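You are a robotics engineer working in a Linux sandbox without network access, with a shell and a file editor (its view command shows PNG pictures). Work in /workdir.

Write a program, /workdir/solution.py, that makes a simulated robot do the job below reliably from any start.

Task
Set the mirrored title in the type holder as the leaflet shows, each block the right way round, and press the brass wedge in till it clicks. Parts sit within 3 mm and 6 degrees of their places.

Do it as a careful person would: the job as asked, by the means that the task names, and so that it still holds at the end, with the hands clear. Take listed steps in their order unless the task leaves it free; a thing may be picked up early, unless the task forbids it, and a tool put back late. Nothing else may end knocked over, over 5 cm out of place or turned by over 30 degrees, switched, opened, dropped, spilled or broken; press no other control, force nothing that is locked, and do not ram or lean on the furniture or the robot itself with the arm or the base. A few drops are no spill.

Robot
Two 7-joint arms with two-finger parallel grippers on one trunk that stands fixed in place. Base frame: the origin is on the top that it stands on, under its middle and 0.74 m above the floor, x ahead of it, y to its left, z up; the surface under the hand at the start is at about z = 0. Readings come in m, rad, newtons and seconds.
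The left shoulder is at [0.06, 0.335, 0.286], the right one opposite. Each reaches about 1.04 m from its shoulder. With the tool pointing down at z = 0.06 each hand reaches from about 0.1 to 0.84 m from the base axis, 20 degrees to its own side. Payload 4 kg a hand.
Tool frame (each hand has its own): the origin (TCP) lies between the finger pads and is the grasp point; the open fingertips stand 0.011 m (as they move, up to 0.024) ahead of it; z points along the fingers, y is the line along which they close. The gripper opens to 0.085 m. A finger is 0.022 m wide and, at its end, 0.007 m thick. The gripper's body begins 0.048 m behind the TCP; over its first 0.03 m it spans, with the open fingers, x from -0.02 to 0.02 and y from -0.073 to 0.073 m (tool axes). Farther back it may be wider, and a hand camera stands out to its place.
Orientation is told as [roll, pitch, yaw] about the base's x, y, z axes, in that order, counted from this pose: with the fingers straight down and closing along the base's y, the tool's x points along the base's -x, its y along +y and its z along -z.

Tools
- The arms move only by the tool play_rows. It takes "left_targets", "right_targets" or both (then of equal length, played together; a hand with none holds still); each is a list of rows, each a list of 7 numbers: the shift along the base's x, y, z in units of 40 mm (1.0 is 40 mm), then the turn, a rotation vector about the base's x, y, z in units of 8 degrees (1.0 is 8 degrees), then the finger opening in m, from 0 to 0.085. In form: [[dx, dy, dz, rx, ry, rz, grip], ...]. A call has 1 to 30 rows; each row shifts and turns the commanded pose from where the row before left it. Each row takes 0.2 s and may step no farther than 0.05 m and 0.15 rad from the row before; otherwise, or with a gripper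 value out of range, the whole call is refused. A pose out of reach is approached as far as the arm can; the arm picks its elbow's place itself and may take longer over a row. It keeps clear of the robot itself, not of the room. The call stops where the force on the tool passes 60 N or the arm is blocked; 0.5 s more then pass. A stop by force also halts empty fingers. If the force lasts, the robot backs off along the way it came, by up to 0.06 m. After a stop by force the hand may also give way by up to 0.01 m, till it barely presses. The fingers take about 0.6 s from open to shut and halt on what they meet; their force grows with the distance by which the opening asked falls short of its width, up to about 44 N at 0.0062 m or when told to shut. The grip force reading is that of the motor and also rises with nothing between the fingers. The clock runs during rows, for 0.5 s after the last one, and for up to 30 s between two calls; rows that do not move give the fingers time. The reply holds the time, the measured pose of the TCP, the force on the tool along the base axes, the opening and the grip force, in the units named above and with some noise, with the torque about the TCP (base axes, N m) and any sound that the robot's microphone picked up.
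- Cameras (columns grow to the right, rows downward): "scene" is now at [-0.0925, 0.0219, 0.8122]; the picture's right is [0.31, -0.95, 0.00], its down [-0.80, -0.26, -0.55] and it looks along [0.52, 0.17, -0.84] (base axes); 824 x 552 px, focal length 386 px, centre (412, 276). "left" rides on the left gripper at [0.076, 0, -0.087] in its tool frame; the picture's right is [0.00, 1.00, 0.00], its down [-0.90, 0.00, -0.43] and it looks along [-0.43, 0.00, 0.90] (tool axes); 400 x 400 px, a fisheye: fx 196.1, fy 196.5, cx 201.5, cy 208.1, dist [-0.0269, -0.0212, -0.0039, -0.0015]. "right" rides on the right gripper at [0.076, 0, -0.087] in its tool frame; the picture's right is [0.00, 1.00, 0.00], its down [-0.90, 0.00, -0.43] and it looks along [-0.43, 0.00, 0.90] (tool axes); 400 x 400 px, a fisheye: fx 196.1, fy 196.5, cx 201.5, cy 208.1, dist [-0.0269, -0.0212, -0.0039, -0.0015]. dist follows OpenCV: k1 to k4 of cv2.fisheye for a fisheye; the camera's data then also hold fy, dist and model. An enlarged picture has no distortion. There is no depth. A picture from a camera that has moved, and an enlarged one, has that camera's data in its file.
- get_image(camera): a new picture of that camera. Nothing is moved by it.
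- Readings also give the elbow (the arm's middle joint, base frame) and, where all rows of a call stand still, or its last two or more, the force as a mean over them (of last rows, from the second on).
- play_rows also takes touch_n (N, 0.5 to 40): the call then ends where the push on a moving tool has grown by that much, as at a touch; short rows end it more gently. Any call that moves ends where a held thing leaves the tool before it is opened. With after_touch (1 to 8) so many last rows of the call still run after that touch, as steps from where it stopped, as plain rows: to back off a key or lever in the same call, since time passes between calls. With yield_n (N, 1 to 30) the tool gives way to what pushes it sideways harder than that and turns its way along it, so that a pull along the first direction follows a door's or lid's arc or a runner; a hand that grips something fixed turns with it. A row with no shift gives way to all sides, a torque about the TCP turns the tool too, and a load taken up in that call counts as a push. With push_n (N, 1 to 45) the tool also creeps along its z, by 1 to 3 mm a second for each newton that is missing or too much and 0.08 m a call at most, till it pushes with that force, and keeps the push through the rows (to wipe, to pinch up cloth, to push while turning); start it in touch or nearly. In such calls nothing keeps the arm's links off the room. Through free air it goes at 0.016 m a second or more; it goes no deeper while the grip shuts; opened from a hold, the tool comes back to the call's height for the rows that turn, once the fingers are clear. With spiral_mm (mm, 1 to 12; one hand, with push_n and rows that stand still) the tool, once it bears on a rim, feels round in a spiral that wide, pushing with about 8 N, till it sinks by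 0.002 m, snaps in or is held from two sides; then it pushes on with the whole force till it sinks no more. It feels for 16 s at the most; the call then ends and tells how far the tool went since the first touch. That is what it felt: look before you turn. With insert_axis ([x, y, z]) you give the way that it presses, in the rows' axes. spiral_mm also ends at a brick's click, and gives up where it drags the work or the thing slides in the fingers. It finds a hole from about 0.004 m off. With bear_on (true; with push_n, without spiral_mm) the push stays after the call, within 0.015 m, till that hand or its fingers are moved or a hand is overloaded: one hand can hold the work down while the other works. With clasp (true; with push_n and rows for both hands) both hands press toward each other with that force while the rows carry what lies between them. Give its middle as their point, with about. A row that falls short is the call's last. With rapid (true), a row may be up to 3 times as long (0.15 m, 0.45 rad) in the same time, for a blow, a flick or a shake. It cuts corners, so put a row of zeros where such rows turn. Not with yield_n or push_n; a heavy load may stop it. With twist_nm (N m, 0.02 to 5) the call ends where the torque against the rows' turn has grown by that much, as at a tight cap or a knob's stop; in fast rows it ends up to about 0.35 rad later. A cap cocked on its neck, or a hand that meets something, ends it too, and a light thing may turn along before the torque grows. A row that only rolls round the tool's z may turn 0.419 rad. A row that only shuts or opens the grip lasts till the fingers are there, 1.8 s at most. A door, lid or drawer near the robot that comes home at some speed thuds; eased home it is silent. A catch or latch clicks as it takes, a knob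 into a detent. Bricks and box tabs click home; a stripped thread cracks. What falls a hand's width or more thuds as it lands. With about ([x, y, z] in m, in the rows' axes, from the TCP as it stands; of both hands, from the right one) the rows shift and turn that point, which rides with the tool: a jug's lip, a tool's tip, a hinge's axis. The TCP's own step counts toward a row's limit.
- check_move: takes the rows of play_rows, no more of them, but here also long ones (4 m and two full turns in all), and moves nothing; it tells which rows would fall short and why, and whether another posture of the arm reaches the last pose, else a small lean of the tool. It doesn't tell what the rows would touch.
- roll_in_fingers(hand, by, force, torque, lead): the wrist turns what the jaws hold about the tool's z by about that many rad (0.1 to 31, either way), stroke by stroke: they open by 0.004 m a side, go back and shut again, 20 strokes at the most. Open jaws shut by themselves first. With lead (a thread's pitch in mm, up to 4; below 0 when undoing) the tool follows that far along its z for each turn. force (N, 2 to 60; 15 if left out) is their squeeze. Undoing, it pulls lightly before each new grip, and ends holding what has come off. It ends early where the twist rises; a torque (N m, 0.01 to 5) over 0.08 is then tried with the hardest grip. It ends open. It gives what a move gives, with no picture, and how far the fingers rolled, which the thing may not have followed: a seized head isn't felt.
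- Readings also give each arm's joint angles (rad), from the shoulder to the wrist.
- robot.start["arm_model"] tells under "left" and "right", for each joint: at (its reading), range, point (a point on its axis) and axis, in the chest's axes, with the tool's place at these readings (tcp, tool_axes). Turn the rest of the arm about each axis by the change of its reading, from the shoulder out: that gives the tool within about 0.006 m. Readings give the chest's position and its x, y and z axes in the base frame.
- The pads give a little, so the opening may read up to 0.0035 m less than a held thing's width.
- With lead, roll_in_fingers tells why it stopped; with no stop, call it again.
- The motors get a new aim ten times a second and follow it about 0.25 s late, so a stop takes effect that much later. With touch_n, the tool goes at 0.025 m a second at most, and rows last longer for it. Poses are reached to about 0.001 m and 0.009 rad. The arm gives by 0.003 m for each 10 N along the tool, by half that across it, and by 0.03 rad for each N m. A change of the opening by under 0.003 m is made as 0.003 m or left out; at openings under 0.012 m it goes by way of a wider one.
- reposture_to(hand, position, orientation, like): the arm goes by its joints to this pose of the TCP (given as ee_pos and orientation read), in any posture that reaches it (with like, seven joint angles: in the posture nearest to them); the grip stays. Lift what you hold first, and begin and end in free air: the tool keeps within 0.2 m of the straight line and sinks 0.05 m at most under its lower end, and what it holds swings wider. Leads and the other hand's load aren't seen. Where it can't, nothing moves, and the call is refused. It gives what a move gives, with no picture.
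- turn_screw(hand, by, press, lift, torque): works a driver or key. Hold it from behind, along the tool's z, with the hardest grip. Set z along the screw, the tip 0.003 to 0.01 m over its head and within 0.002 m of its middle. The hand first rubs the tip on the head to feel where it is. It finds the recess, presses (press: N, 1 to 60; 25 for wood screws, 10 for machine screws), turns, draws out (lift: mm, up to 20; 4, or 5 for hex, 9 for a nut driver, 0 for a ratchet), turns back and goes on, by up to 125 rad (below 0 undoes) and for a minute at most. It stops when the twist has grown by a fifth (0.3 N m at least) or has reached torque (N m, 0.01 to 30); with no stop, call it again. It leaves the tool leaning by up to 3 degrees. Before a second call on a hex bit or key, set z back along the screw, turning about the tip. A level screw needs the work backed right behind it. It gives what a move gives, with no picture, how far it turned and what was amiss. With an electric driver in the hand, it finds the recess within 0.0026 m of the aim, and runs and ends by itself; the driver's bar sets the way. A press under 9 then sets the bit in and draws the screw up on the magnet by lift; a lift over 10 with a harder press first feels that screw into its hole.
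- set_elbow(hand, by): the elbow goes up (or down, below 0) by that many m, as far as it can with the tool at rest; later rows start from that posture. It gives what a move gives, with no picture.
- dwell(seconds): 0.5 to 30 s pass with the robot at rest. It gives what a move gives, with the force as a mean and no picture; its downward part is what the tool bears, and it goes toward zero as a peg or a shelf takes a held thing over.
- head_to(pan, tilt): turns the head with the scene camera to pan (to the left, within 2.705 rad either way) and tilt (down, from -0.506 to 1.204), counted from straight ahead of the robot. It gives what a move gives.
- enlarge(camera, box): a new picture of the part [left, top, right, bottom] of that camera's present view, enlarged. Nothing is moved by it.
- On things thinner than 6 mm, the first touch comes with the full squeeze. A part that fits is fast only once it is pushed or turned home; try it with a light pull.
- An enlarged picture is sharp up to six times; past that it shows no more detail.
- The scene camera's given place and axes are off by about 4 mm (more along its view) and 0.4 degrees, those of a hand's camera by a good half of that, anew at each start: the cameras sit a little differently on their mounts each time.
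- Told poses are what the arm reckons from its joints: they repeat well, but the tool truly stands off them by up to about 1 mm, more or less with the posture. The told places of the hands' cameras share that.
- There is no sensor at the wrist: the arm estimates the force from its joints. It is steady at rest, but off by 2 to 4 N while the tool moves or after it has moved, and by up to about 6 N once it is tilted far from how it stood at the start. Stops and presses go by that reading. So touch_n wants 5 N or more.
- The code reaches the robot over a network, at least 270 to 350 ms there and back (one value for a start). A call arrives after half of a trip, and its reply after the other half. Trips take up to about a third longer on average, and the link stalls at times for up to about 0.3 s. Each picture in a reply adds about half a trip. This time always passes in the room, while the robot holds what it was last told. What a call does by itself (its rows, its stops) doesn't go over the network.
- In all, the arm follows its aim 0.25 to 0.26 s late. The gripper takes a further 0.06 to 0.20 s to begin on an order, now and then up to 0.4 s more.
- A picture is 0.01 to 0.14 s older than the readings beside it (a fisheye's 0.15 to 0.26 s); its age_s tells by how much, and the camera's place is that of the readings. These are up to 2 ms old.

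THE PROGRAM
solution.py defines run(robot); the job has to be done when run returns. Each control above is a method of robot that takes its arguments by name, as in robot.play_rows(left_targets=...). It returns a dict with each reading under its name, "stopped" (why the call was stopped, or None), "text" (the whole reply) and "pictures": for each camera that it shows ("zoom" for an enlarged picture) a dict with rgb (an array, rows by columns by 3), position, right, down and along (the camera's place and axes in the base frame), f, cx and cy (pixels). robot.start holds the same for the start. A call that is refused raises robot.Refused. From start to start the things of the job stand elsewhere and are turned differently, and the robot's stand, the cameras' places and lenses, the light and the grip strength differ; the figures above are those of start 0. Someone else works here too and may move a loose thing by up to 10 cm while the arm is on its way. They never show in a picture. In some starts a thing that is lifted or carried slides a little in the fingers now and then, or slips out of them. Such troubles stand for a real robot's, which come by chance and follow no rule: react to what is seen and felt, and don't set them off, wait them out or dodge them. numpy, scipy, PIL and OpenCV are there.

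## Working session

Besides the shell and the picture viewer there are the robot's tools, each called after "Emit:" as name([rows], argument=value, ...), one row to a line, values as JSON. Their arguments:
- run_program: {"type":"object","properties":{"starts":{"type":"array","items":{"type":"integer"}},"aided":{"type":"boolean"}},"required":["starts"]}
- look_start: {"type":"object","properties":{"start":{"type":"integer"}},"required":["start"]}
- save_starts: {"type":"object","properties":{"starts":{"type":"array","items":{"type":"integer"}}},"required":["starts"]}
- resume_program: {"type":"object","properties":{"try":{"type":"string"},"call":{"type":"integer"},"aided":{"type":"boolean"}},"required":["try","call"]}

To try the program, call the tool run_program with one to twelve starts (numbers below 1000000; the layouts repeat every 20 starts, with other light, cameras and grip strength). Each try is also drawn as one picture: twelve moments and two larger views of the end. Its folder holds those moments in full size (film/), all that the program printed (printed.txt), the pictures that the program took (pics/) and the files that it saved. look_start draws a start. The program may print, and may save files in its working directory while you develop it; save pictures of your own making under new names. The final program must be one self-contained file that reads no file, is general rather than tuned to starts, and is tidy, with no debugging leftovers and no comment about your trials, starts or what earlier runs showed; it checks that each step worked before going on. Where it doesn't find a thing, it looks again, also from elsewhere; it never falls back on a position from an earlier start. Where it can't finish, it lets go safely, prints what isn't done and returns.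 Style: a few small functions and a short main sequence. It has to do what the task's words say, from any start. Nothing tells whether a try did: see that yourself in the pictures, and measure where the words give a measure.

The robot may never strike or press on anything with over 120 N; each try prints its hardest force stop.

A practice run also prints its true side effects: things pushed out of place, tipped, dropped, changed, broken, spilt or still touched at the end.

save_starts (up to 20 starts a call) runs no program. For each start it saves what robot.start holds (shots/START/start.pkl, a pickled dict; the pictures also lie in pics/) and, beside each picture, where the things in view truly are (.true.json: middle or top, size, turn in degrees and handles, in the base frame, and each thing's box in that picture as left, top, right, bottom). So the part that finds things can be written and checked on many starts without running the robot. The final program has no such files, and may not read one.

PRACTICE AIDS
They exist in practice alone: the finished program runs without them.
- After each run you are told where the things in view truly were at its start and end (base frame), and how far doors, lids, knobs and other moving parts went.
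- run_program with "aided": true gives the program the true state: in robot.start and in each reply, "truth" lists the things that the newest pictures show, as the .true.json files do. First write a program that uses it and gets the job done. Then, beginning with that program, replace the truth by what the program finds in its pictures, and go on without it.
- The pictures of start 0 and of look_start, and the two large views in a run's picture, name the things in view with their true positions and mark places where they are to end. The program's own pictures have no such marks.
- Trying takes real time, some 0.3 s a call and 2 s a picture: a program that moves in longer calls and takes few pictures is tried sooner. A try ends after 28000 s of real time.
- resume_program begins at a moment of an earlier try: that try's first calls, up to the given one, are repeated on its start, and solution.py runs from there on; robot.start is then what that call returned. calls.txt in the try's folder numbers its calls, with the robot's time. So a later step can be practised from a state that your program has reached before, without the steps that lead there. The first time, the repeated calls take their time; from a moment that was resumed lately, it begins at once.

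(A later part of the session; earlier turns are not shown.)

```bash
cd /workdir && sed -n 1,430p solution.py
```

```text
"""Set the mirrored title in the type holder and lock it with the brass wedge.

Lengths are in mm and angles in degrees; poses are 4 x 4 matrices. A part's frame has its origin
in the middle of its foot, x along its width and y toward the top of its letter. The holder's frame
lies on the bench under its middle, x along the rows toward the wedge, y toward the leaflet.
"""
from collections import namedtuple
from contextlib import suppress
from functools import lru_cache, partial
from itertools import chain, islice, product

import cv2
import numpy as np
from numpy.linalg import inv, norm
from scipy import ndimage
from scipy.spatial.transform import Rotation

# ---------------------------------------------------------------- the things of the job

Part = namedtuple("Part", "name pose")


def arc(x, y, rx, ry, first, last):
    angles = np.radians(np.linspace(first, last, 30))
    return list(zip(x + rx * np.cos(angles), y + ry * np.sin(angles)))


# The middle lines of the raised, mirrored letters.
STROKES = {
    "Y": [[(-7.7, 10.9), (0, -1.1), (7.7, 10.9)], [(0, -1.1), (0, -10.9)]],
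    "B": [[(7.2, .65), *arc(.3, 5.8, 6.05, 5.1, 270, 90), (7.2, 10.9), (7.2, -10.9),
           *arc(-.7, -5.1, 6.5, 5.8, 270, 90), (7.2, .65)]],
    "A": [[(-8.7, -10.9), (0, 10.9), (8.7, -10.9)], [(-6, -4.6), (6, -4.6)]],
    "heart": [[(0, -3.1), *arc(3.55, 2.85, 1.6, 1.6, -45, 150), (0, 0),
               *arc(-3.55, 2.85, 1.6, 1.6, 30, 225), (0, -3.1)]],
    "L": [[(5.2, 10.9), (5.2, -10.9), (-5.2, -10.9)]],
    "R": [[(6.7, -.9), *arc(-.2, 5, 5.8, 5.9, 270, 90), (6.7, 10.9), (6.7, -10.9)], [(.6, -.9), (-6.7, -10.9)]],
    "I": [[(0, 10.9), (0, -10.9)]],
    "G": [[*arc(0, 0, 8.2, 10.9, 132, -172), (-1.4, -1.5)]],
}
WIDTHS = {"Y": 23, "B": 22, "A": 25, "heart": 17, "L": 18, "R": 21, "I": 12, "G": 24}
SIZE = {**{name: (width, 30, 23) for name, width in WIDTHS.items()},
        "wedge": (84, 11.4, 21)}
EITHER_WAY = ("I", "wedge")        # these look the same after half a turn
BODY, STROKE = 20, 4.2             # height of a block under its letter, width of a stroke
FLOOR, RAIL = 8, 18                # heights of the holder's channels and rails
LEFT_WALL, WEDGE_AT = -52.7, 46.1  # along the holder's x
PLATE = 160, 116, 2 * RAIL         # a box round the holder's origin that holds all of it
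LEAFLET_AT = 175                   # the bench is free up to here along the holder's y

# The title as the leaflet shows it from above: the rows' y, and their blocks from left to right.
TITLE = ((27.45, ("Y", "B", "A", "B")), (-27.45, ("heart", "L", "R", "I", "G")))


class Trouble(Exception):
    """A step did not work out."""


class Stuck(Exception):
    """There is nothing more to try."""


# ---------------------------------------------------------------- geometry

def pose(x=0., y=0., z=0., yaw=0., pitch=0., roll=0.):
    result = np.eye(4)
    result[:3, :3] = Rotation.from_euler("xyz", [roll, pitch, yaw], degrees=True).as_matrix()
    result[:3, 3] = x, y, z
    return result


def apply(frame, points):
    return np.asarray(points) @ frame[:3, :3].T + frame[:3, 3]


def yaw_of(frame):
    return np.degrees(np.arctan2(frame[1, 0], frame[0, 0]))


def lean_of(frame):
    return np.degrees(np.arccos(np.clip(frame[2, 2], -1, 1)))


def turn_between(a, b):
    """The rotation vector, in base axes, that takes pose a to pose b."""
    return Rotation.from_matrix(b[:3, :3] @ a[:3, :3].T).as_rotvec(degrees=True)


def distance(a, b):
    return norm(a[:3, 3] - b[:3, 3])


def level_distance(a, b):
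    return norm(a[:2, 3] - b[:2, 3])


def near(a, b, shift, turn):
    return distance(a, b) < shift and norm(turn_between(a, b)) < turn


def raised(frame, by):
    return pose(z=by) @ frame


def blend(a, b, share):
    """The pose that lies this share of the way from a to b."""
    result = a + share * (b - a)
    result[:3, :3] = Rotation.from_rotvec(share * turn_between(a, b), degrees=True).as_matrix() @ a[:3, :3]
    return result


def straight(a, b, step):
    """Poses on the straight way from a to b."""
    return [blend(a, b, share) for share in np.linspace(0, 1, int(np.ceil(distance(a, b) / step - .01)) + 1)[1:]]


def upright(frame):
    """A pose with its lean taken out."""
    yaw = np.arctan2(frame[1, 0] - frame[0, 1], frame[0, 0] + frame[1, 1])
    return pose(*frame[:3, 3], np.degrees(yaw))


def unit(vectors):
    return vectors / norm(vectors, axis=-1, keepdims=True)


# The ways in which a part can rest, upright first.
FACES = pose(), pose(roll=90), pose(roll=-90), pose(pitch=90), pose(pitch=-90), pose(roll=180)


def middle(part):
    return part.pose @ pose(z=SIZE[part.name][2] / 2)


def around(name, centre):
    """A part with its middle at a pose."""
    return Part(name, centre @ pose(z=-SIZE[name][2] / 2))


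def height_on(name, face):
    return abs(face[2, :3]) @ SIZE[name]


def resting(name, spot, face):
    return around(name, raised(spot, height_on(name, face) / 2) @ face)


def apart(a, b):
    return distance(middle(a), middle(b))


def gaps(centre, size, points):
    """How far points lie from a box."""
    return norm(np.maximum(abs(apply(inv(centre), points)) - np.array(size) / 2, 0), axis=-1)


def slots():
    """The places of the blocks and of the wedge in the holder's frame, in the leaflet's order."""
    for y, row in TITLE:
        x = LEFT_WALL
        for name in row:
            yield Part(name, pose(x + WIDTHS[name] / 2, y, FLOOR))
            x += WIDTHS[name]
    yield Part("wedge", pose(WEDGE_AT, 0, FLOOR, 90))


# ---------------------------------------------------------------- seeing

# Colour contrasts, as weights of log red, green and blue.
LIGHT, INK, WOOD, BRASS = np.float32([[1 / 3] * 3, [1, -2, 1], [1, 0, -1], [0, 1, -1]])
WIDE = 12, 8, 6, 4, 2, 1, .8       # narrowing reaches of the search for the holder's edges


def camera_pose(picture):
    result = np.eye(4)
    result[:3, :3] = np.transpose([picture["right"], picture["down"], picture["along"]])
    result[:3, 3] = 1000 * np.asarray(picture["position"])
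    return result


class View:
    """A picture without distortion; fix corrects the told pose of its camera, gains its colour cast."""

    def __init__(self, picture, fix=np.eye(4), gains=1):
        self.pose = camera_pose(picture) @ fix
        self.focal, self.centre = picture["f"], np.array([picture["cx"], picture["cy"]])
        self.rgb = cv2.GaussianBlur(np.float32(picture["rgb"] * gains), (0, 0), .7)

    def eye(self, frame):
        return (inv(frame) @ self.pose)[:3, 3]

    def pixels(self, frame, points):
        seen = apply(inv(self.pose) @ frame, points)
        return self.centre + self.focal * seen[..., :2] / np.maximum(seen[..., 2:], 1)

    def shows(self, pixels):
        return ((pixels > 2) & (pixels < np.array(self.rgb.shape[1::-1]) - 3)).all(-1)

    def colours(self, pixels):
        return cv2.remap(self.rgb, np.float32(pixels), None, cv2.INTER_LINEAR, borderMode=cv2.BORDER_REPLICATE)

    def contrast(self, pixels, weights):
        """A colour contrast at rows of pixels; 0 outside the picture."""
        return self.shows(pixels) * (np.log(self.colours(pixels) + 8) @ weights)

    def covered(self, parts, margin):
        """Which pixels these parts cover when they are grown by a margin."""
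        mask = np.zeros(self.rgb.shape[:2], np.uint8)
        for part in parts:
            corners = np.array([*product((-.5, .5), repeat=3)]) * np.add(SIZE[part.name], 2 * margin)
            cv2.fillConvexPoly(mask, cv2.convexHull(np.int32(self.pixels(middle(part), corners))), 1)
        return mask

    def clutter(self, points, ignored, margin):
        """From 0 to 1, whether rows of points lie outside the picture or on edges other than those of these parts."""
        steps = cv2.morphologyEx(cv2.blur(np.log(self.rgb + 8), (2, 2)), cv2.MORPH_GRADIENT, np.ones((3, 3)))
        edges = np.float32((steps.max(2) > .1) & (self.covered(ignored, margin) == 0))
        return cv2.remap(edges, np.float32(self.pixels(np.eye(4), points)), None, cv2.INTER_LINEAR, borderValue=1)

    def flat(self, plane, half, step=1):
        """The log colours on a square of a plane (rows along its y), and which of them are in the picture."""
        x, y = np.meshgrid(*[np.arange(-half, half + step / 2, step / 2)] * 2)
        pixels = self.pixels(plane, np.dstack([x, y, 0 * x]))
        colours = cv2.GaussianBlur(self.colours(pixels), (3, 3), 0)[::2, ::2]
        return np.log(colours + 8), self.shows(pixels)[::2, ::2]


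@lru_cache(None)
def letter_mask(name, grown=0.):
    """A letter's face on a square of 40 mm, 10 pixels to the mm."""
    canvas = np.ones((401, 401), np.uint8)
    cv2.polylines(canvas, [np.int32(np.round(200 + 10 * np.array(line))) for line in STROKES[name]], False, 0)
    return cv2.distanceTransform(canvas, cv2.DIST_L2, 0) <= 10 * (STROKE / 2 + grown)


@lru_cache(None)
def letter_outline(name):
    """Points round a letter and their outward normals."""
    contours = cv2.findContours(np.uint8(letter_mask(name)), cv2.RETR_LIST, cv2.CHAIN_APPROX_NONE)[0]
    x, y = np.vstack([contour[::10, 0] for contour in contours]).T
    slope_y, slope_x = np.gradient(cv2.GaussianBlur(np.float32(letter_mask(name)), (0, 0), 3))
    normals = -np.c_[slope_x[y, x], slope_y[y, x]]
    return (np.c_[x, y] - 200) / 10, unit(normals)


@lru_cache(None)
def hull(name):
    """Points on the edges of a part's body, the edges' directions, and the normals of the two faces at each."""
    width, length, height = SIZE[name]
    half = length / 2
    side = [(4, 0), (half, 6.4), (half, height)] if name == "wedge" else [(half, 0), (half, BODY)]
    ring = np.array([(0, y, z) for y, z in side] + [(0, -y, z) for y, z in side[::-1]])
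    runs, x = np.roll(ring, -1, axis=0) - ring, np.array([1, 0, 0])
    normals = unit(np.cross(runs, x))
    lines = [(ring[i] - width / 2 * x, width * x, normals[i - 1], normals[i]) for i in range(len(ring))]
    lines += [(ring[i] + width / 2 * end, runs[i], end, normals[i]) for i in range(len(ring)) for end in (-x, x)]
    return np.stack([(start + share * run, unit(run), *faces) for start, run, *faces in lines
                     for share in np.linspace(.1, .9, int(4 + norm(run) / 2.5))], axis=1)


def rectangle(half_x, half_y, corner):
    """Points round a rectangle and their outward normals."""
    xs, ys = (np.linspace(corner - half, half - corner, 30) for half in (half_x, half_y))
    samples = [(x, side * half_y, 0, side) for side in (-1, 1) for x in xs]
    samples += [(side * half_x, y, side, 0) for side in (-1, 1) for y in ys]
    return np.hsplit(np.array(samples), 2)


# The edges of a model are those that show from eye, a point in the model's frame. Each sample of one
# holds a point, the edge's direction, a direction across it, and a contrast that falls that way.

def level_edges(points, normals, z, contrast):
    outward = np.c_[normals, 0 * normals[:, 0]]
    points = np.c_[points, z + outward[:, 2]]
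    return np.stack([points, np.cross(outward, [0, 0, 1]), outward, 0 * outward + contrast], 1)


def facing(points, normals, eye):
    return ((eye[:2] - points) * normals).sum(1)


def body_edges(name, eye):
    """A body's outline, and the creases round the face that is most in view."""
    points, along, *faces = hull(name)
    shown = np.array([(unit(eye - points) * normals).sum(1) for normals in faces])
    creased = (shown.min(0) > .15) & (shown.max(0) > shown.max() - .2) & ((faces[0] * faces[1]).sum(1) < .5)
    contrast = np.where(creased[:, None], LIGHT, BRASS + LIGHT / 4 if name == "wedge" else WOOD)
    outward = np.where((shown[0] < shown[1])[:, None], *faces)
    return np.stack([points, along, outward, contrast], 1)[creased | (shown.prod(0) < 0)]


def face_edges(name, eye):
    """The edges of a block's letter, or of the wedge's top."""
    height = SIZE[name][2]
    if name == "wedge":
        samples = body_edges(name, eye)
        return samples[samples[:, 0, 2] == height]
    outline = letter_outline(name)
    return level_edges(*outline, np.where(facing(*outline, eye) > 0, BODY, height), INK)


def part_edges(name, eye):
    if name == "wedge" or unit(eye)[2] < .6:
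        return body_edges(name, eye)
    return np.vstack([body_edges(name, eye), face_edges(name, eye)])


def held_edges(name, eye):
    """A part's edges without the ends of a block, which the pads cover."""
    samples = part_edges(name, eye)
    return samples[abs(samples[:, 0, 1]) < 14.5]


def middle_rail_edges(first, last, eye):
    points = np.array([(x, y) for x in np.arange(first, last, 2) for y in (-10.5, 10.5)])
    normals = np.sign(points) * [0, 1]
    return level_edges(points, normals, RAIL, LIGHT)[facing(points, normals, eye) > -.4 * eye[2]]


def holder_edges(eye):
    """The outline of the holder's plate and the upper edges of its rails' bevels."""
    plate, (rim, outward) = rectangle(79.8, 57.8, 6), rectangle(54.4, 44.45, 4)
    overhang = facing(*plate, eye)
    clear = (overhang < 0) & (overhang * abs(plate[1][:, 1]) > -.35 * eye[2])
    return np.vstack([level_edges(*plate, 6.9, -LIGHT)[clear],
                      level_edges(rim, -outward, RAIL, LIGHT)[facing(rim, -outward, eye) > -.4 * eye[2]],
                      middle_rail_edges(-50, 37, eye)])


def trace_edges(view, edges, frame, reach):
    """Look for each edge sample within reach of where frame puts it.

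    Returns the samples, their normals in the picture, the pixels found, and which of them are real edges.
    """
    points, direction, outward, contrast = edges(view.eye(frame)).transpose(1, 0, 2)
    at = view.pixels(frame, points)
    along = unit(view.pixels(frame, points + .1 * direction) - at)
    across = along[:, ::-1] * [1, -1]
    across *= np.sign(((view.pixels(frame, points + .1 * outward) - at) * across).sum(1, keepdims=True))
    span = np.ceil(max(2, reach * view.focal / distance(frame, view.pose))) + 1
    steps = np.arange(-span, span + .1, .25)
    lines = at[:, None] + steps[:, None] * across[:, None]
    profile = np.mean([view.colours(lines + shift * along[:, None]) for shift in (-2, -1, 0, 1, 2)], axis=0)
    before, after = profile[:, :-8], profile[:, 8:]
    fall = (np.log((before + 8) / (after + 8)) * contrast[:, None]).sum(2)
    best = (np.maximum(fall, 0) * norm(before - after, axis=2)).argmax(1)
    real = (fall[np.arange(len(best)), best] > .07) & (best > 0) & (best < fall.shape[1] - 1) & view.shows(at)
    return points, across, at + steps[best + 4, None] * across, real


def support(view, edges, frame):
    """The share of the model's edges that the picture shows where frame puts them."""
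    points, across, found, real = trace_edges(view, edges, frame, .8)
    slack = max(1, .35 * view.focal / distance(frame, view.pose))
    return np.mean(real & (abs(((view.pixels(frame, points) - found) * across).sum(1)) < slack))


def fit(views, edges, frames, spread, reaches, start=(0, 0)):
    """The parameters, about 0 within spread, for which frames(parameters) lays the edges on the views."""
    spread = np.array(spread, float)
    values = np.r_[start, 0 * spread[2:]]
    for reach in reaches:
        traces = [trace_edges(view, edges, frame, reach) for view, frame in zip(views, frames(values))]

        def misses(trial):
            return np.concatenate([((view.pixels(frame, points) - found) * across).sum(1)[real] for view, frame,
                                   (points, across, found, real) in zip(views, frames(trial * spread), traces)])

        scaled = values / spread
        slopes = np.transpose([(misses(scaled + step) - misses(scaled)) / .01 for step in .01 * np.eye(len(spread))])
        for _ in range(8):
            miss = misses(scaled)
            typical = max(.4, reach / 2, 1.5 * np.median(abs(miss))) if len(miss) else 1
            weighted = slopes.T / (1 + (miss / typical) ** 2) / (3 * typical) ** 2
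            scaled -= np.linalg.solve(weighted @ slopes + np.eye(len(spread)), weighted @ miss + scaled)
        values = scaled * spread
    return values


def refine(views, part, spread, model=part_edges):
    """The support for a part fitted to views, and that part. Spread: x, y, z, yaw, pitch and roll about its middle."""
    edges, pivot = partial(model, part.name), upright(middle(part))

    def frames(values):
        return [pivot @ pose(*values) @ inv(pivot) @ part.pose] * len(views)

    wide = part.name == "wedge" and model is part_edges or len(views) > 1
    fitted = frames(fit(views, edges, frames, spread, (12, 8, 4) * wide + (2.5, 1.5, 1, .6)))[0]
    return np.mean([support(view, edges, fitted) for view in views]), Part(part.name, fitted)


def turned(image, yaw):
    middle = (len(image) - 1) / 2
    return cv2.warpAffine(image, cv2.getRotationMatrix2D((middle, middle), -yaw, 1), image.shape)


def likeliest_first(guesses):
    return [guess for _, guess in sorted(guesses, key=lambda pair: -pair[0])]


@lru_cache(None)
def template(name, yaw):
    """Rewards colour on a letter, or on the wedge, and punishes it close around; 1 pixel to the mm."""
    if name == "wedge":
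        x, y = abs(np.mgrid[-55:56, -55:56][::-1])
        core, rest = (x < 41) & (y < 6), (x < 53) & (y < 18) & ((x > 46) | (y > 12))
        return turned(np.float32(core / core.sum() - rest / rest.sum()), yaw)
    x, y = abs(np.mgrid[-200:201, -200:201][::-1]) / 10
    core, rest = letter_mask(name, -.7), (x < WIDTHS[name] / 2) & (y < 15) & ~letter_mask(name, 1.5)
    kernel = cv2.blur(np.float32(100 * (core / core.sum() - 1.5 * rest / rest.sum())), (10, 10))
    return turned(kernel, yaw)[::10, ::10].copy()


def spot_parts(view, plane, half):
    """Rough guesses at the parts that the patches of ink or brass over a square of a plane belong to."""
    for names, height, contrast, level, reach in ((WIDTHS, 21, INK, .23, 8), (["wedge"], 11, BRASS, .55, 30)):
        colours, shown = view.flat(plane @ pose(z=height), half + 45)
        colour = np.float32(shown * np.clip(1.2 * (colours @ contrast / level - 1) + .5, 0, 1))
        _, _, stats, middles = cv2.connectedComponentsWithStats(np.uint8(colour > .5))
        for area, middle in zip(stats[1:, cv2.CC_STAT_AREA], middles[1:]):
            if area < 40 or max(abs(middle - half - 45)) > half:
                continue
            guesses = []
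            for name in names:
                patch = cv2.getRectSubPix(colour, (len(template(name, 0)) + 2 * reach,) * 2, tuple(middle))
                for yaws in [range(0, 180, 5)] if name in EITHER_WAY else [range(0, 180, 10), range(180, 360, 10)]:
                    scores = np.array([cv2.matchTemplate(patch, template(name, yaw), cv2.TM_CCORR) for yaw in yaws])
                    turn, row, column = np.unravel_index(scores.argmax(), scores.shape)
                    x, y = middle + (column, row) - reach - half - 45
                    guesses.append((scores.max(), Part(name, plane @ pose(x, y, 0, yaws[turn]))))
```

Emit:
run_program(starts=[91,152,93,94,95,96,97,98,99,172,100,101])

```text
start 91: the program ran to its end; ended at 595 s after 273 calls; force stops 0; side effects: none; picture: runs/038_start91/film.png
truly, at the start (base frame, m): type block middle [0.28, 0.078, 0.018], turned 56.0 degrees; type block middle [0.38, 0.087, 0.018], turned -33.0 degrees; type block middle [0.356, 0.152, 0.018], turned 175.0 degrees; type block middle [0.228, 0.116, 0.018], turned -129.0 degrees; type block middle [0.316, 0.113, 0.018], turned -151.0 degrees; type block middle [0.356, 0.312, 0.012], turned 36.0 degrees; type block middle [0.274, 0.152, 0.018], turned 108.0 degrees; type block middle [0.331, 0.04, 0.018], turned -126.0 degrees; type block middle [0.466, 0.048, 0.012], turned 109.0 degrees; locking wedge middle [0.246, 0.033, 0.017], turned -127.0 degrees; leaflet middle [0.582, -0.031, 0.133], turned -135.0 degrees; type board middle [0.302, 0.108, 0.005], turned -127.0 degrees; leaflet middle [0.278, -0.335, 0.133], turned -135.0 degrees; tie ribbon middle [0.048, -0.183, 0.001]
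truly, at the end (base frame, m): type block middle [0.215, -0.05, 0.02], turned -135.0 degrees; type block middle [0.166, -0.099, 0.02], turned -135.0 degrees; type block middle [0.182, -0.083, 0.02], turned -135.0 degrees; type block middle [0.199, -0.066, 0.02], turned -135.0 degrees; type block middle [0.179, -0.01, 0.02], turned -135.0 degrees; type block middle [0.166, -0.022, 0.02], turned -135.0 degrees; type block middle [0.152, -0.035, 0.02], turned -135.0 degrees; type block middle [0.14, -0.047, 0.02], turned 45.0 degrees; type block middle [0.128, -0.06, 0.02], turned -135.0 degrees; locking wedge middle [0.133, -0.093, 0.019], turned -135.0 degrees; leaflet middle [0.278, -0.335, 0.133], turned -135.0 degrees
done

start 152: the program ran to its end; ended at 1131 s after 481 calls; force stops 0; side effects: none; picture: runs/038_start152/film.png
truly, at the start (base frame, m): type block middle [0.239, 0.353, 0.018], turned 94.0 degrees; type block middle [0.302, 0.412, 0.018], turned -93.0 degrees; type block middle [0.237, 0.469, 0.018], turned -91.0 degrees; type block middle [0.175, 0.352, 0.018], turned -91.0 degrees; type block middle [0.217, 0.407, 0.018], turned 15.0 degrees; type block middle [0.15, 0.597, 0.012], turned -90.0 degrees; type block middle [0.174, 0.41, 0.018], turned 92.0 degrees; type block middle [0.317, 0.324, 0.018], turned 145.0 degrees; type block middle [0.379, 0.418, 0.012], turned 86.0 degrees; locking wedge middle [0.24, 0.297, 0.017], turned -89.0 degrees; leaflet middle [0.534, 0.06, 0.133], turned -90.0 degrees; leaflet middle [0.534, 0.49, 0.133], turned -90.0 degrees; tie ribbon middle [0.264, 0.005, 0.001]; type board middle [0.238, 0.391, 0.005], turned -89.0 degrees
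truly, at the end (base frame, m): type block middle [0.287, 0.216, 0.02], turned -90.0 degrees; type block middle [0.287, 0.147, 0.02], turned -90.0 degrees; type block middle [0.287, 0.17, 0.02], turned -90.0 degrees; type block middle [0.288, 0.194, 0.02], turned -90.0 degrees; type block middle [0.233, 0.22, 0.02], turned -90.0 degrees; type block middle [0.233, 0.202, 0.02], turned -90.0 degrees; type block middle [0.232, 0.183, 0.02], turned -90.0 degrees; type block middle [0.233, 0.166, 0.02], turned 90.0 degrees; type block middle [0.233, 0.148, 0.02], turned -90.0 degrees; locking wedge middle [0.26, 0.128, 0.019], turned -90.0 degrees; type board middle [0.238, 0.391, 0.005], turned -89.0 degrees
stopped in row 4 (right hand): the held thing left the tool; the commanded pose is now the measured one; trying again
done

start 93: the program ran to its end; ended at 625 s after 281 calls; force stops 0; side effects: none; picture: runs/038_start93/film.png
truly, at the start (base frame, m): type block middle [0.309, 0.059, 0.018], turned 36.0 degrees; type block middle [0.392, 0.037, 0.018], turned -151.0 degrees; type block middle [0.442, 0.11, 0.018], turned 35.0 degrees; type block middle [0.274, 0.113, 0.018], turned -149.0 degrees; type block middle [0.357, 0.091, 0.018], turned -143.0 degrees; type block middle [0.297, 0.289, 0.012], turned 40.0 degrees; type block middle [0.336, 0.161, 0.018], turned -47.0 degrees; type block middle [0.321, -0.024, 0.018], turned 159.0 degrees; type block middle [0.445, 0.261, 0.012], turned 84.0 degrees; locking wedge middle [0.262, 0.029, 0.017], turned -147.0 degrees; leaflet middle [0.582, -0.031, 0.133], turned -135.0 degrees; type board middle [0.341, 0.08, 0.005], turned -147.0 degrees; leaflet middle [0.278, -0.335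, 0.133], turned -135.0 degrees; tie ribbon middle [0.048, -0.183, 0.001]
truly, at the end (base frame, m): type block middle [0.215, -0.05, 0.02], turned -135.0 degrees; type block middle [0.165, -0.099, 0.02], turned -135.0 degrees; type block middle [0.183, -0.083, 0.02], turned -135.0 degrees; type block middle [0.199, -0.066, 0.02], turned -135.0 degrees; type block middle [0.178, -0.009, 0.02], turned -135.0 degrees; type block middle [0.166, -0.022, 0.02], turned -135.0 degrees; type block middle [0.152, -0.035, 0.02], turned -135.0 degrees; type block middle [0.141, -0.047, 0.02], turned 45.0 degrees; type block middle [0.128, -0.06, 0.02], turned -135.0 degrees; locking wedge middle [0.133, -0.093, 0.019], turned -135.0 degrees; leaflet middle [0.278, -0.335, 0.133], turned -135.0 degrees
done

start 94: the program ran to its end; ended at 548 s after 260 calls; force stops 0; side effects: none; picture: runs/038_start94/film.png
truly, at the start (base frame, m): type block middle [0.286, 0.111, 0.018], turned 49.0 degrees; type block middle [0.372, 0.109, 0.018], turned -138.0 degrees; type block middle [0.366, 0.195, 0.018], turned -136.0 degrees; type block middle [0.24, 0.155, 0.018], turned -136.0 degrees; type block middle [0.326, 0.153, 0.018], turned -130.0 degrees; type block middle [0.504, 0.201, 0.012], turned -133.0 degrees; type block middle [0.28, 0.197, 0.018], turned 47.0 degrees; type block middle [0.323, 0.07, 0.018], turned -23.0 degrees; type block middle [0.491, 0.098, 0.012], turned 159.0 degrees; locking wedge middle [0.247, 0.07, 0.017], turned -134.0 degrees; leaflet middle [0.582, -0.031, 0.133], turned -135.0 degrees; type board middle [0.312, 0.138, 0.005], turned -134.0 degrees; leaflet middle [0.278, -0.335, 0.133], turned -135.0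 degrees
truly, at the end (base frame, m): type block middle [0.215, -0.051, 0.02], turned -135.0 degrees; type block middle [0.165, -0.1, 0.02], turned -135.0 degrees; type block middle [0.183, -0.083, 0.02], turned -135.0 degrees; type block middle [0.199, -0.066, 0.02], turned -135.0 degrees; type block middle [0.178, -0.01, 0.02], turned -135.0 degrees; type block middle [0.166, -0.022, 0.02], turned -135.0 degrees; type block middle [0.152, -0.036, 0.02], turned -135.0 degrees; type block middle [0.141, -0.047, 0.02], turned -135.0 degrees; type block middle [0.128, -0.06, 0.02], turned -135.0 degrees; locking wedge middle [0.133, -0.093, 0.019], turned -135.0 degrees; leaflet middle [0.278, -0.335, 0.133], turned -135.0 degrees
stopped in row 8 (right hand): the held thing left the tool; the commanded pose is now the measured one; trying again
done

start 95: the program ran to its end; ended at 1264 s after 563 calls; force stops 0; side effects: none; picture: runs/038_start95/film.png
truly, at the start (base frame, m): type block middle [0.233, 0.16, 0.018], turned 86.0 degrees; type block middle [0.304, 0.21, 0.018], turned -101.0 degrees; type block middle [0.273, 0.255, 0.018], turned 165.0 degrees; type block middle [0.187, 0.168, 0.018], turned -125.0 degrees; type block middle [0.24, 0.217, 0.018], turned -93.0 degrees; type block middle [0.156, 0.401, 0.012], turned 100.0 degrees; type block middle [0.177, 0.225, 0.018], turned 84.0 degrees; type block middle [0.297, 0.152, 0.018], turned -96.0 degrees; type block middle [0.296, 0.39, 0.012], turned 136.0 degrees; locking wedge middle [0.227, 0.104, 0.017], turned -97.0 degrees; leaflet middle [0.534, -0.14, 0.133], turned -90.0 degrees; leaflet middle [0.534, 0.29, 0.133], turned -90.0 degrees; type board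 middle [0.238, 0.197, 0.005], turned -97.0 degrees; tie ribbon middle [0.264, -0.195, 0.001]; door lever middle [0.672, 0.912, 0.281], turned to -0.0 degrees (shut 0.0, open 40.0)
truly, at the end (base frame, m): type block middle [0.288, 0.017, 0.02], turned -90.0 degrees; type block middle [0.288, -0.053, 0.02], turned -90.0 degrees; type block middle [0.288, -0.029, 0.02], turned -90.0 degrees; type block middle [0.287, -0.006, 0.02], turned -90.0 degrees; type block middle [0.233, 0.02, 0.02], turned -90.0 degrees; type block middle [0.232, 0.002, 0.02], turned -90.0 degrees; type block middle [0.233, -0.017, 0.02], turned -90.0 degrees; type block middle [0.233, -0.034, 0.02], turned 90.0 degrees; type block middle [0.233, -0.052, 0.02], turned -90.0 degrees; locking wedge middle [0.26, -0.072, 0.019], turned -90.0 degrees
truly, parts that move: door lever turns from 0 (shut) to 40 (open) degrees: -0 at the start, -0 to -0 on the way, -0 at the end
L is no longer where it was; trying again
stopped in row 4 (right hand): the held thing left the tool; the commanded pose is now the measured one; trying again
stopped in row 4 (right hand): the held thing left the tool; the commanded pose is now the measured one; trying again
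wedge has slid in the fingers; trying again
wedge has slid in the fingers; trying again
done

start 96: the program ran to its end; ended at 614 s after 274 calls; force stops 0; side effects: none; picture: runs/038_start96/film.png
truly, at the start (base frame, m): type block middle [0.268, 0.124, 0.018], turned 51.0 degrees; type block middle [0.335, 0.114, 0.018], turned -145.0 degrees; type block middle [0.34, 0.2, 0.018], turned -143.0 degrees; type block middle [0.21, 0.178, 0.018], turned -143.0 degrees; type block middle [0.295, 0.164, 0.018], turned -137.0 degrees; type block middle [0.414, 0.304, 0.012], turned -13.0 degrees; type block middle [0.255, 0.214, 0.018], turned 40.0 degrees; type block middle [0.29, 0.078, 0.018], turned -140.0 degrees; type block middle [0.55, 0.143, 0.012], turned -171.0 degrees; locking wedge middle [0.206, 0.093, 0.017], turned -141.0 degrees; leaflet middle [0.582, -0.031, 0.133], turned -135.0 degrees; type board middle [0.279, 0.151, 0.005], turned -141.0 degrees; leaflet middle [0.278, -0.335, 0.133], turned -135.0 degrees
truly, at the end (base frame, m): type block middle [0.215, -0.05, 0.02], turned -135.0 degrees; type block middle [0.199, -0.066, 0.02], turned -135.0 degrees; type block middle [0.182, -0.083, 0.02], turned -135.0 degrees; type block middle [0.166, -0.099, 0.02], turned -135.0 degrees; type block middle [0.178, -0.009, 0.02], turned -135.0 degrees; type block middle [0.166, -0.022, 0.02], turned -135.0 degrees; type block middle [0.152, -0.036, 0.02], turned -135.0 degrees; type block middle [0.141, -0.047, 0.02], turned 45.0 degrees; type block middle [0.127, -0.06, 0.02], turned -135.0 degrees; locking wedge middle [0.133, -0.093, 0.019], turned -135.0 degrees; leaflet middle [0.278, -0.335, 0.133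], turned -135.0 degrees
done

start 97: the program ran to its end; ended at 1423 s after 583 calls; force stops 0; side effects: none; picture: runs/038_start97/film.png
truly, at the start (base frame, m): type block middle [0.414, 0.172, 0.018], turned 50.0 degrees; type block middle [0.507, 0.157, 0.018], turned 151.0 degrees; type block middle [0.493, 0.258, 0.018], turned -135.0 degrees; type block middle [0.339, 0.2, 0.018], turned -101.0 degrees; type block middle [0.468, 0.198, 0.018], turned -62.0 degrees; type block middle [0.323, 0.375, 0.012], turned 49.0 degrees; type block middle [0.413, 0.266, 0.018], turned 94.0 degrees; type block middle [0.461, 0.093, 0.018], turned -20.0 degrees; type block middle [0.54, 0.215, 0.018], turned -130.0 degrees; locking wedge middle [0.376, 0.131, 0.017], turned -133.0 degrees; type board middle [0.44, 0.2, 0.005], turned -133.0 degrees; leaflet middle [0.652, 0.054, 0.133], turned -136.0 degrees; leaflet middle [0.349, -0.264, 0.133], turned -135.0 degrees; tie ribbon middle [0.119, -0.113, 0.001]
truly, at the end (base frame, m): type block middle [0.286, 0.02, 0.02], turned -135.0 degrees; type block middle [0.237, -0.029, 0.02], turned -135.0 degrees; type block middle [0.253, -0.012, 0.02], turned -135.0 degrees; type block middle [0.27, 0.004, 0.02], turned -135.0 degrees; type block middle [0.249, 0.061, 0.02], turned -135.0 degrees; type block middle [0.237, 0.049, 0.02], turned -135.0 degrees; type block middle [0.223, 0.035, 0.02], turned -135.0 degrees; type block middle [0.211, 0.023, 0.02], turned -135.0 degrees; type block middle [0.198, 0.01, 0.02], turned -135.0 degrees; locking wedge middle [0.204, -0.023, 0.019], turned 45.0 degrees; leaflet middle [0.349, -0.264, 0.133], turned -135.0 degrees
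stopped in row 4 (right hand): the held thing left the tool; the commanded pose is now the measured one; trying again
the fingers did not get hold of wedge; trying again
stopped in row 5 (left hand): the held thing left the tool; the commanded pose is now the measured one; trying again
stopped in row 4 (left hand): the held thing left the tool; the commanded pose is now the measured one; trying again
done

start 98: the program ran to its end; ended at 601 s after 267 calls; force stops 0; side effects: none; picture: runs/038_start98/film.png
truly, at the start (base frame, m): type block middle [0.257, 0.142, 0.018], turned 139.0 degrees; type block middle [0.383, 0.082, 0.012], turned 70.0 degrees; type block middle [0.357, 0.235, 0.018], turned -136.0 degrees; type block middle [0.233, 0.177, 0.018], turned 28.0 degrees; type block middle [0.343, 0.134, 0.018], turned 61.0 degrees; type block middle [0.311, 0.28, 0.018], turned -138.0 degrees; type block middle [0.271, 0.238, 0.018], turned 47.0 degrees; type block middle [0.309, 0.065, 0.018], turned 117.0 degrees; type block middle [0.478, 0.09, 0.012], turned -165.0 degrees; locking wedge middle [0.237, 0.112, 0.017], turned -134.0 degrees; leaflet middle [0.582, -0.031, 0.133], turned -135.0 degrees; type board middle [0.303, 0.179, 0.005], turned -134.0 degrees; leaflet middle [0.278, -0.335, 0.133], turned -135.0 degrees
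truly, at the end (base frame, m): type block middle [0.215, -0.051, 0.02], turned -135.0 degrees; type block middle [0.166, -0.099, 0.02], turned -135.0 degrees; type block middle [0.183, -0.083, 0.02], turned -135.0 degrees; type block middle [0.199, -0.066, 0.02], turned -135.0 degrees; type block middle [0.178, -0.009, 0.02], turned -135.0 degrees; type block middle [0.166, -0.022, 0.02], turned -135.0 degrees; type block middle [0.152, -0.036, 0.02], turned -134.0 degrees; type block middle [0.14, -0.047, 0.02], turned 46.0 degrees; type block middle [0.127, -0.06, 0.02], turned -133.0 degrees; locking wedge middle [0.133, -0.093, 0.019], turned -135.0 degrees; leaflet middle [0.278, -0.335, 0.133], turned -135.0 degrees
heart is no longer where it was; trying again
done

start 99: the program ran to its end; ended at 533 s after 242 calls; force stops 0; side effects: none; picture: runs/038_start99/film.png
truly, at the start (base frame, m): type block middle [0.264, 0.104, 0.018], turned 57.0 degrees; type block middle [0.35, 0.112, 0.018], turned -130.0 degrees; type block middle [0.333, 0.197, 0.018], turned -128.0 degrees; type block middle [0.213, 0.142, 0.018], turned -128.0 degrees; type block middle [0.299, 0.15, 0.018], turned -122.0 degrees; type block middle [0.421, 0.278, 0.012], turned 139.0 degrees; type block middle [0.247, 0.189, 0.018], turned 55.0 degrees; type block middle [0.306, 0.042, 0.018], turned -132.0 degrees; type block middle [0.516, 0.127, 0.012], turned 118.0 degrees; locking wedge middle [0.231, 0.059, 0.017], turned -126.0 degrees; leaflet middle [0.587, -0.015, 0.133], turned -135.0 degrees; type board middle [0.287, 0.134, 0.005], turned -126.0 degrees; leaflet middle [0.278, -0.335, 0.133], turned -135.0 degrees
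truly, at the end (base frame, m): type block middle [0.215, -0.05, 0.02], turned -135.0 degrees; type block middle [0.166, -0.099, 0.02], turned -135.0 degrees; type block middle [0.183, -0.083, 0.02], turned -135.0 degrees; type block middle [0.199, -0.066, 0.02], turned -135.0 degrees; type block middle [0.178, -0.009, 0.02], turned -135.0 degrees; type block middle [0.166, -0.022, 0.02], turned -135.0 degrees; type block middle [0.152, -0.036, 0.02], turned -135.0 degrees; type block middle [0.141, -0.047, 0.02], turned 45.0 degrees; type block middle [0.128, -0.06, 0.02], turned -135.0 degrees; locking wedge middle [0.133, -0.093, 0.019], turned -135.0 degrees; leaflet middle [0.278, -0.335, 0.133], turned -135.0 degrees
done

start 172: the program ran to its end; ended at 1134 s after 476 calls; force stops 0; side effects: none; picture: runs/038_start172/film.png
truly, at the start (base frame, m): type block middle [0.239, 0.353, 0.018], turned 94.0 degrees; type block middle [0.302, 0.412, 0.018], turned -93.0 degrees; type block middle [0.237, 0.469, 0.018], turned -91.0 degrees; type block middle [0.175, 0.352, 0.018], turned -91.0 degrees; type block middle [0.217, 0.407, 0.018], turned 15.0 degrees; type block middle [0.15, 0.597, 0.012], turned -90.0 degrees; type block middle [0.174, 0.41, 0.018], turned 92.0 degrees; type block middle [0.317, 0.324, 0.018], turned 145.0 degrees; type block middle [0.379, 0.418, 0.012], turned 86.0 degrees; locking wedge middle [0.24, 0.297, 0.017], turned -89.0 degrees; leaflet middle [0.534, 0.49, 0.133], turned -90.0 degrees; leaflet middle [0.534, 0.06, 0.133], turned -90.0 degrees; tie ribbon middle [0.264, 0.005, 0.001]; type board middle [0.238, 0.391, 0.005], turned -89.0 degrees
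truly, at the end (base frame, m): type block middle [0.288, 0.217, 0.02], turned -90.0 degrees; type block middle [0.287, 0.147, 0.02], turned -90.0 degrees; type block middle [0.288, 0.171, 0.02], turned -90.0 degrees; type block middle [0.287, 0.194, 0.02], turned -90.0 degrees; type block middle [0.232, 0.22, 0.02], turned -90.0 degrees; type block middle [0.232, 0.202, 0.02], turned -90.0 degrees; type block middle [0.232, 0.183, 0.02], turned -90.0 degrees; type block middle [0.232, 0.166, 0.02], turned 90.0 degrees; type block middle [0.232, 0.148, 0.02], turned -90.0 degrees; locking wedge middle [0.26, 0.128, 0.019], turned -90.0 degrees; type board middle [0.238, 0.391, 0.005], turned -89.0 degrees
done

start 100: the program ran to its end; ended at 666 s after 299 calls; force stops 0; side effects: none; picture: runs/038_start100/film.png
truly, at the start (base frame, m): type block middle [0.311, 0.137, 0.018], turned 61.0 degrees; type block middle [0.408, 0.153, 0.018], turned -106.0 degrees; type block middle [0.372, 0.236, 0.018], turned -124.0 degrees; type block middle [0.276, 0.182, 0.018], turned -138.0 degrees; type block middle [0.342, 0.186, 0.018], turned -118.0 degrees; type block middle [0.487, 0.279, 0.012], turned -104.0 degrees; type block middle [0.29, 0.236, 0.018], turned -128.0 degrees; type block middle [0.366, 0.103, 0.018], turned -121.0 degrees; type block middle [0.546, 0.24, 0.012], turned 86.0 degrees; locking wedge middle [0.282, 0.089, 0.017], turned -122.0 degrees; leaflet middle [0.618, 0.004, 0.133], turned -135.0 degrees; type board middle [0.331, 0.169, 0.005], turned -122.0 degrees; leaflet middle [0.314, -0.3, 0.133], turned -135.0 degrees
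truly, at the end (base frame, m): type block middle [0.251, -0.015, 0.02], turned -135.0 degrees; type block middle [0.201, -0.064, 0.02], turned -135.0 degrees; type block middle [0.218, -0.047, 0.02], turned -135.0 degrees; type block middle [0.234, -0.031, 0.02], turned -135.0 degrees; type block middle [0.214, 0.026, 0.02], turned -135.0 degrees; type block middle [0.201, 0.013, 0.02], turned -135.0 degrees; type block middle [0.188, 0.0, 0.02], turned -135.0 degrees; type block middle [0.176, -0.012, 0.02], turned 45.0 degrees; type block middle [0.163, -0.025, 0.02], turned -135.0 degrees; locking wedge middle [0.168, -0.058, 0.019], turned -135.0 degrees; leaflet middle [0.314, -0.3, 0.133], turned -135.0 degrees
done

start 101: the program ran to its end; ended at 480 s after 221 calls; force stops 0; side effects: none; picture: runs/038_start101/film.png
truly, at the start (base frame, m): type block middle [0.293, 0.079, 0.018], turned 122.0 degrees; type block middle [0.403, 0.064, 0.018], turned 77.0 degrees; type block middle [0.375, 0.145, 0.018], turned -138.0 degrees; type block middle [0.218, 0.109, 0.018], turned -54.0 degrees; type block middle [0.334, 0.105, 0.018], turned -132.0 degrees; type block middle [0.31, 0.288, 0.012], turned 123.0 degrees; type block middle [0.298, 0.166, 0.018], turned 149.0 degrees; type block middle [0.336, 0.019, 0.018], turned -135.0 degrees; type block middle [0.49, 0.226, 0.012], turned 110.0 degrees; locking wedge middle [0.251, 0.027, 0.017], turned -136.0 degrees; leaflet middle [0.585, -0.014, 0.133], turned -136.0 degrees; type board middle [0.319, 0.092, 0.005], turned -136.0 degrees; leaflet middle [0.278, -0.335, 0.133], turned -135.0 degrees
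truly, at the end (base frame, m): type block middle [0.215, -0.05, 0.02], turned -135.0 degrees; type block middle [0.166, -0.099, 0.02], turned -135.0 degrees; type block middle [0.182, -0.083, 0.02], turned -135.0 degrees; type block middle [0.199, -0.066, 0.02], turned -135.0 degrees; type block middle [0.178, -0.009, 0.02], turned -135.0 degrees; type block middle [0.166, -0.022, 0.02], turned -135.0 degrees; type block middle [0.152, -0.036, 0.02], turned -135.0 degrees; type block middle [0.141, -0.047, 0.02], turned 45.0 degrees; type block middle [0.128, -0.06, 0.02], turned -135.0 degrees; locking wedge middle [0.133, -0.093, 0.019], turned -135.0 degrees; leaflet middle [0.278, -0.335, 0.133], turned -135.0 degrees
done
```

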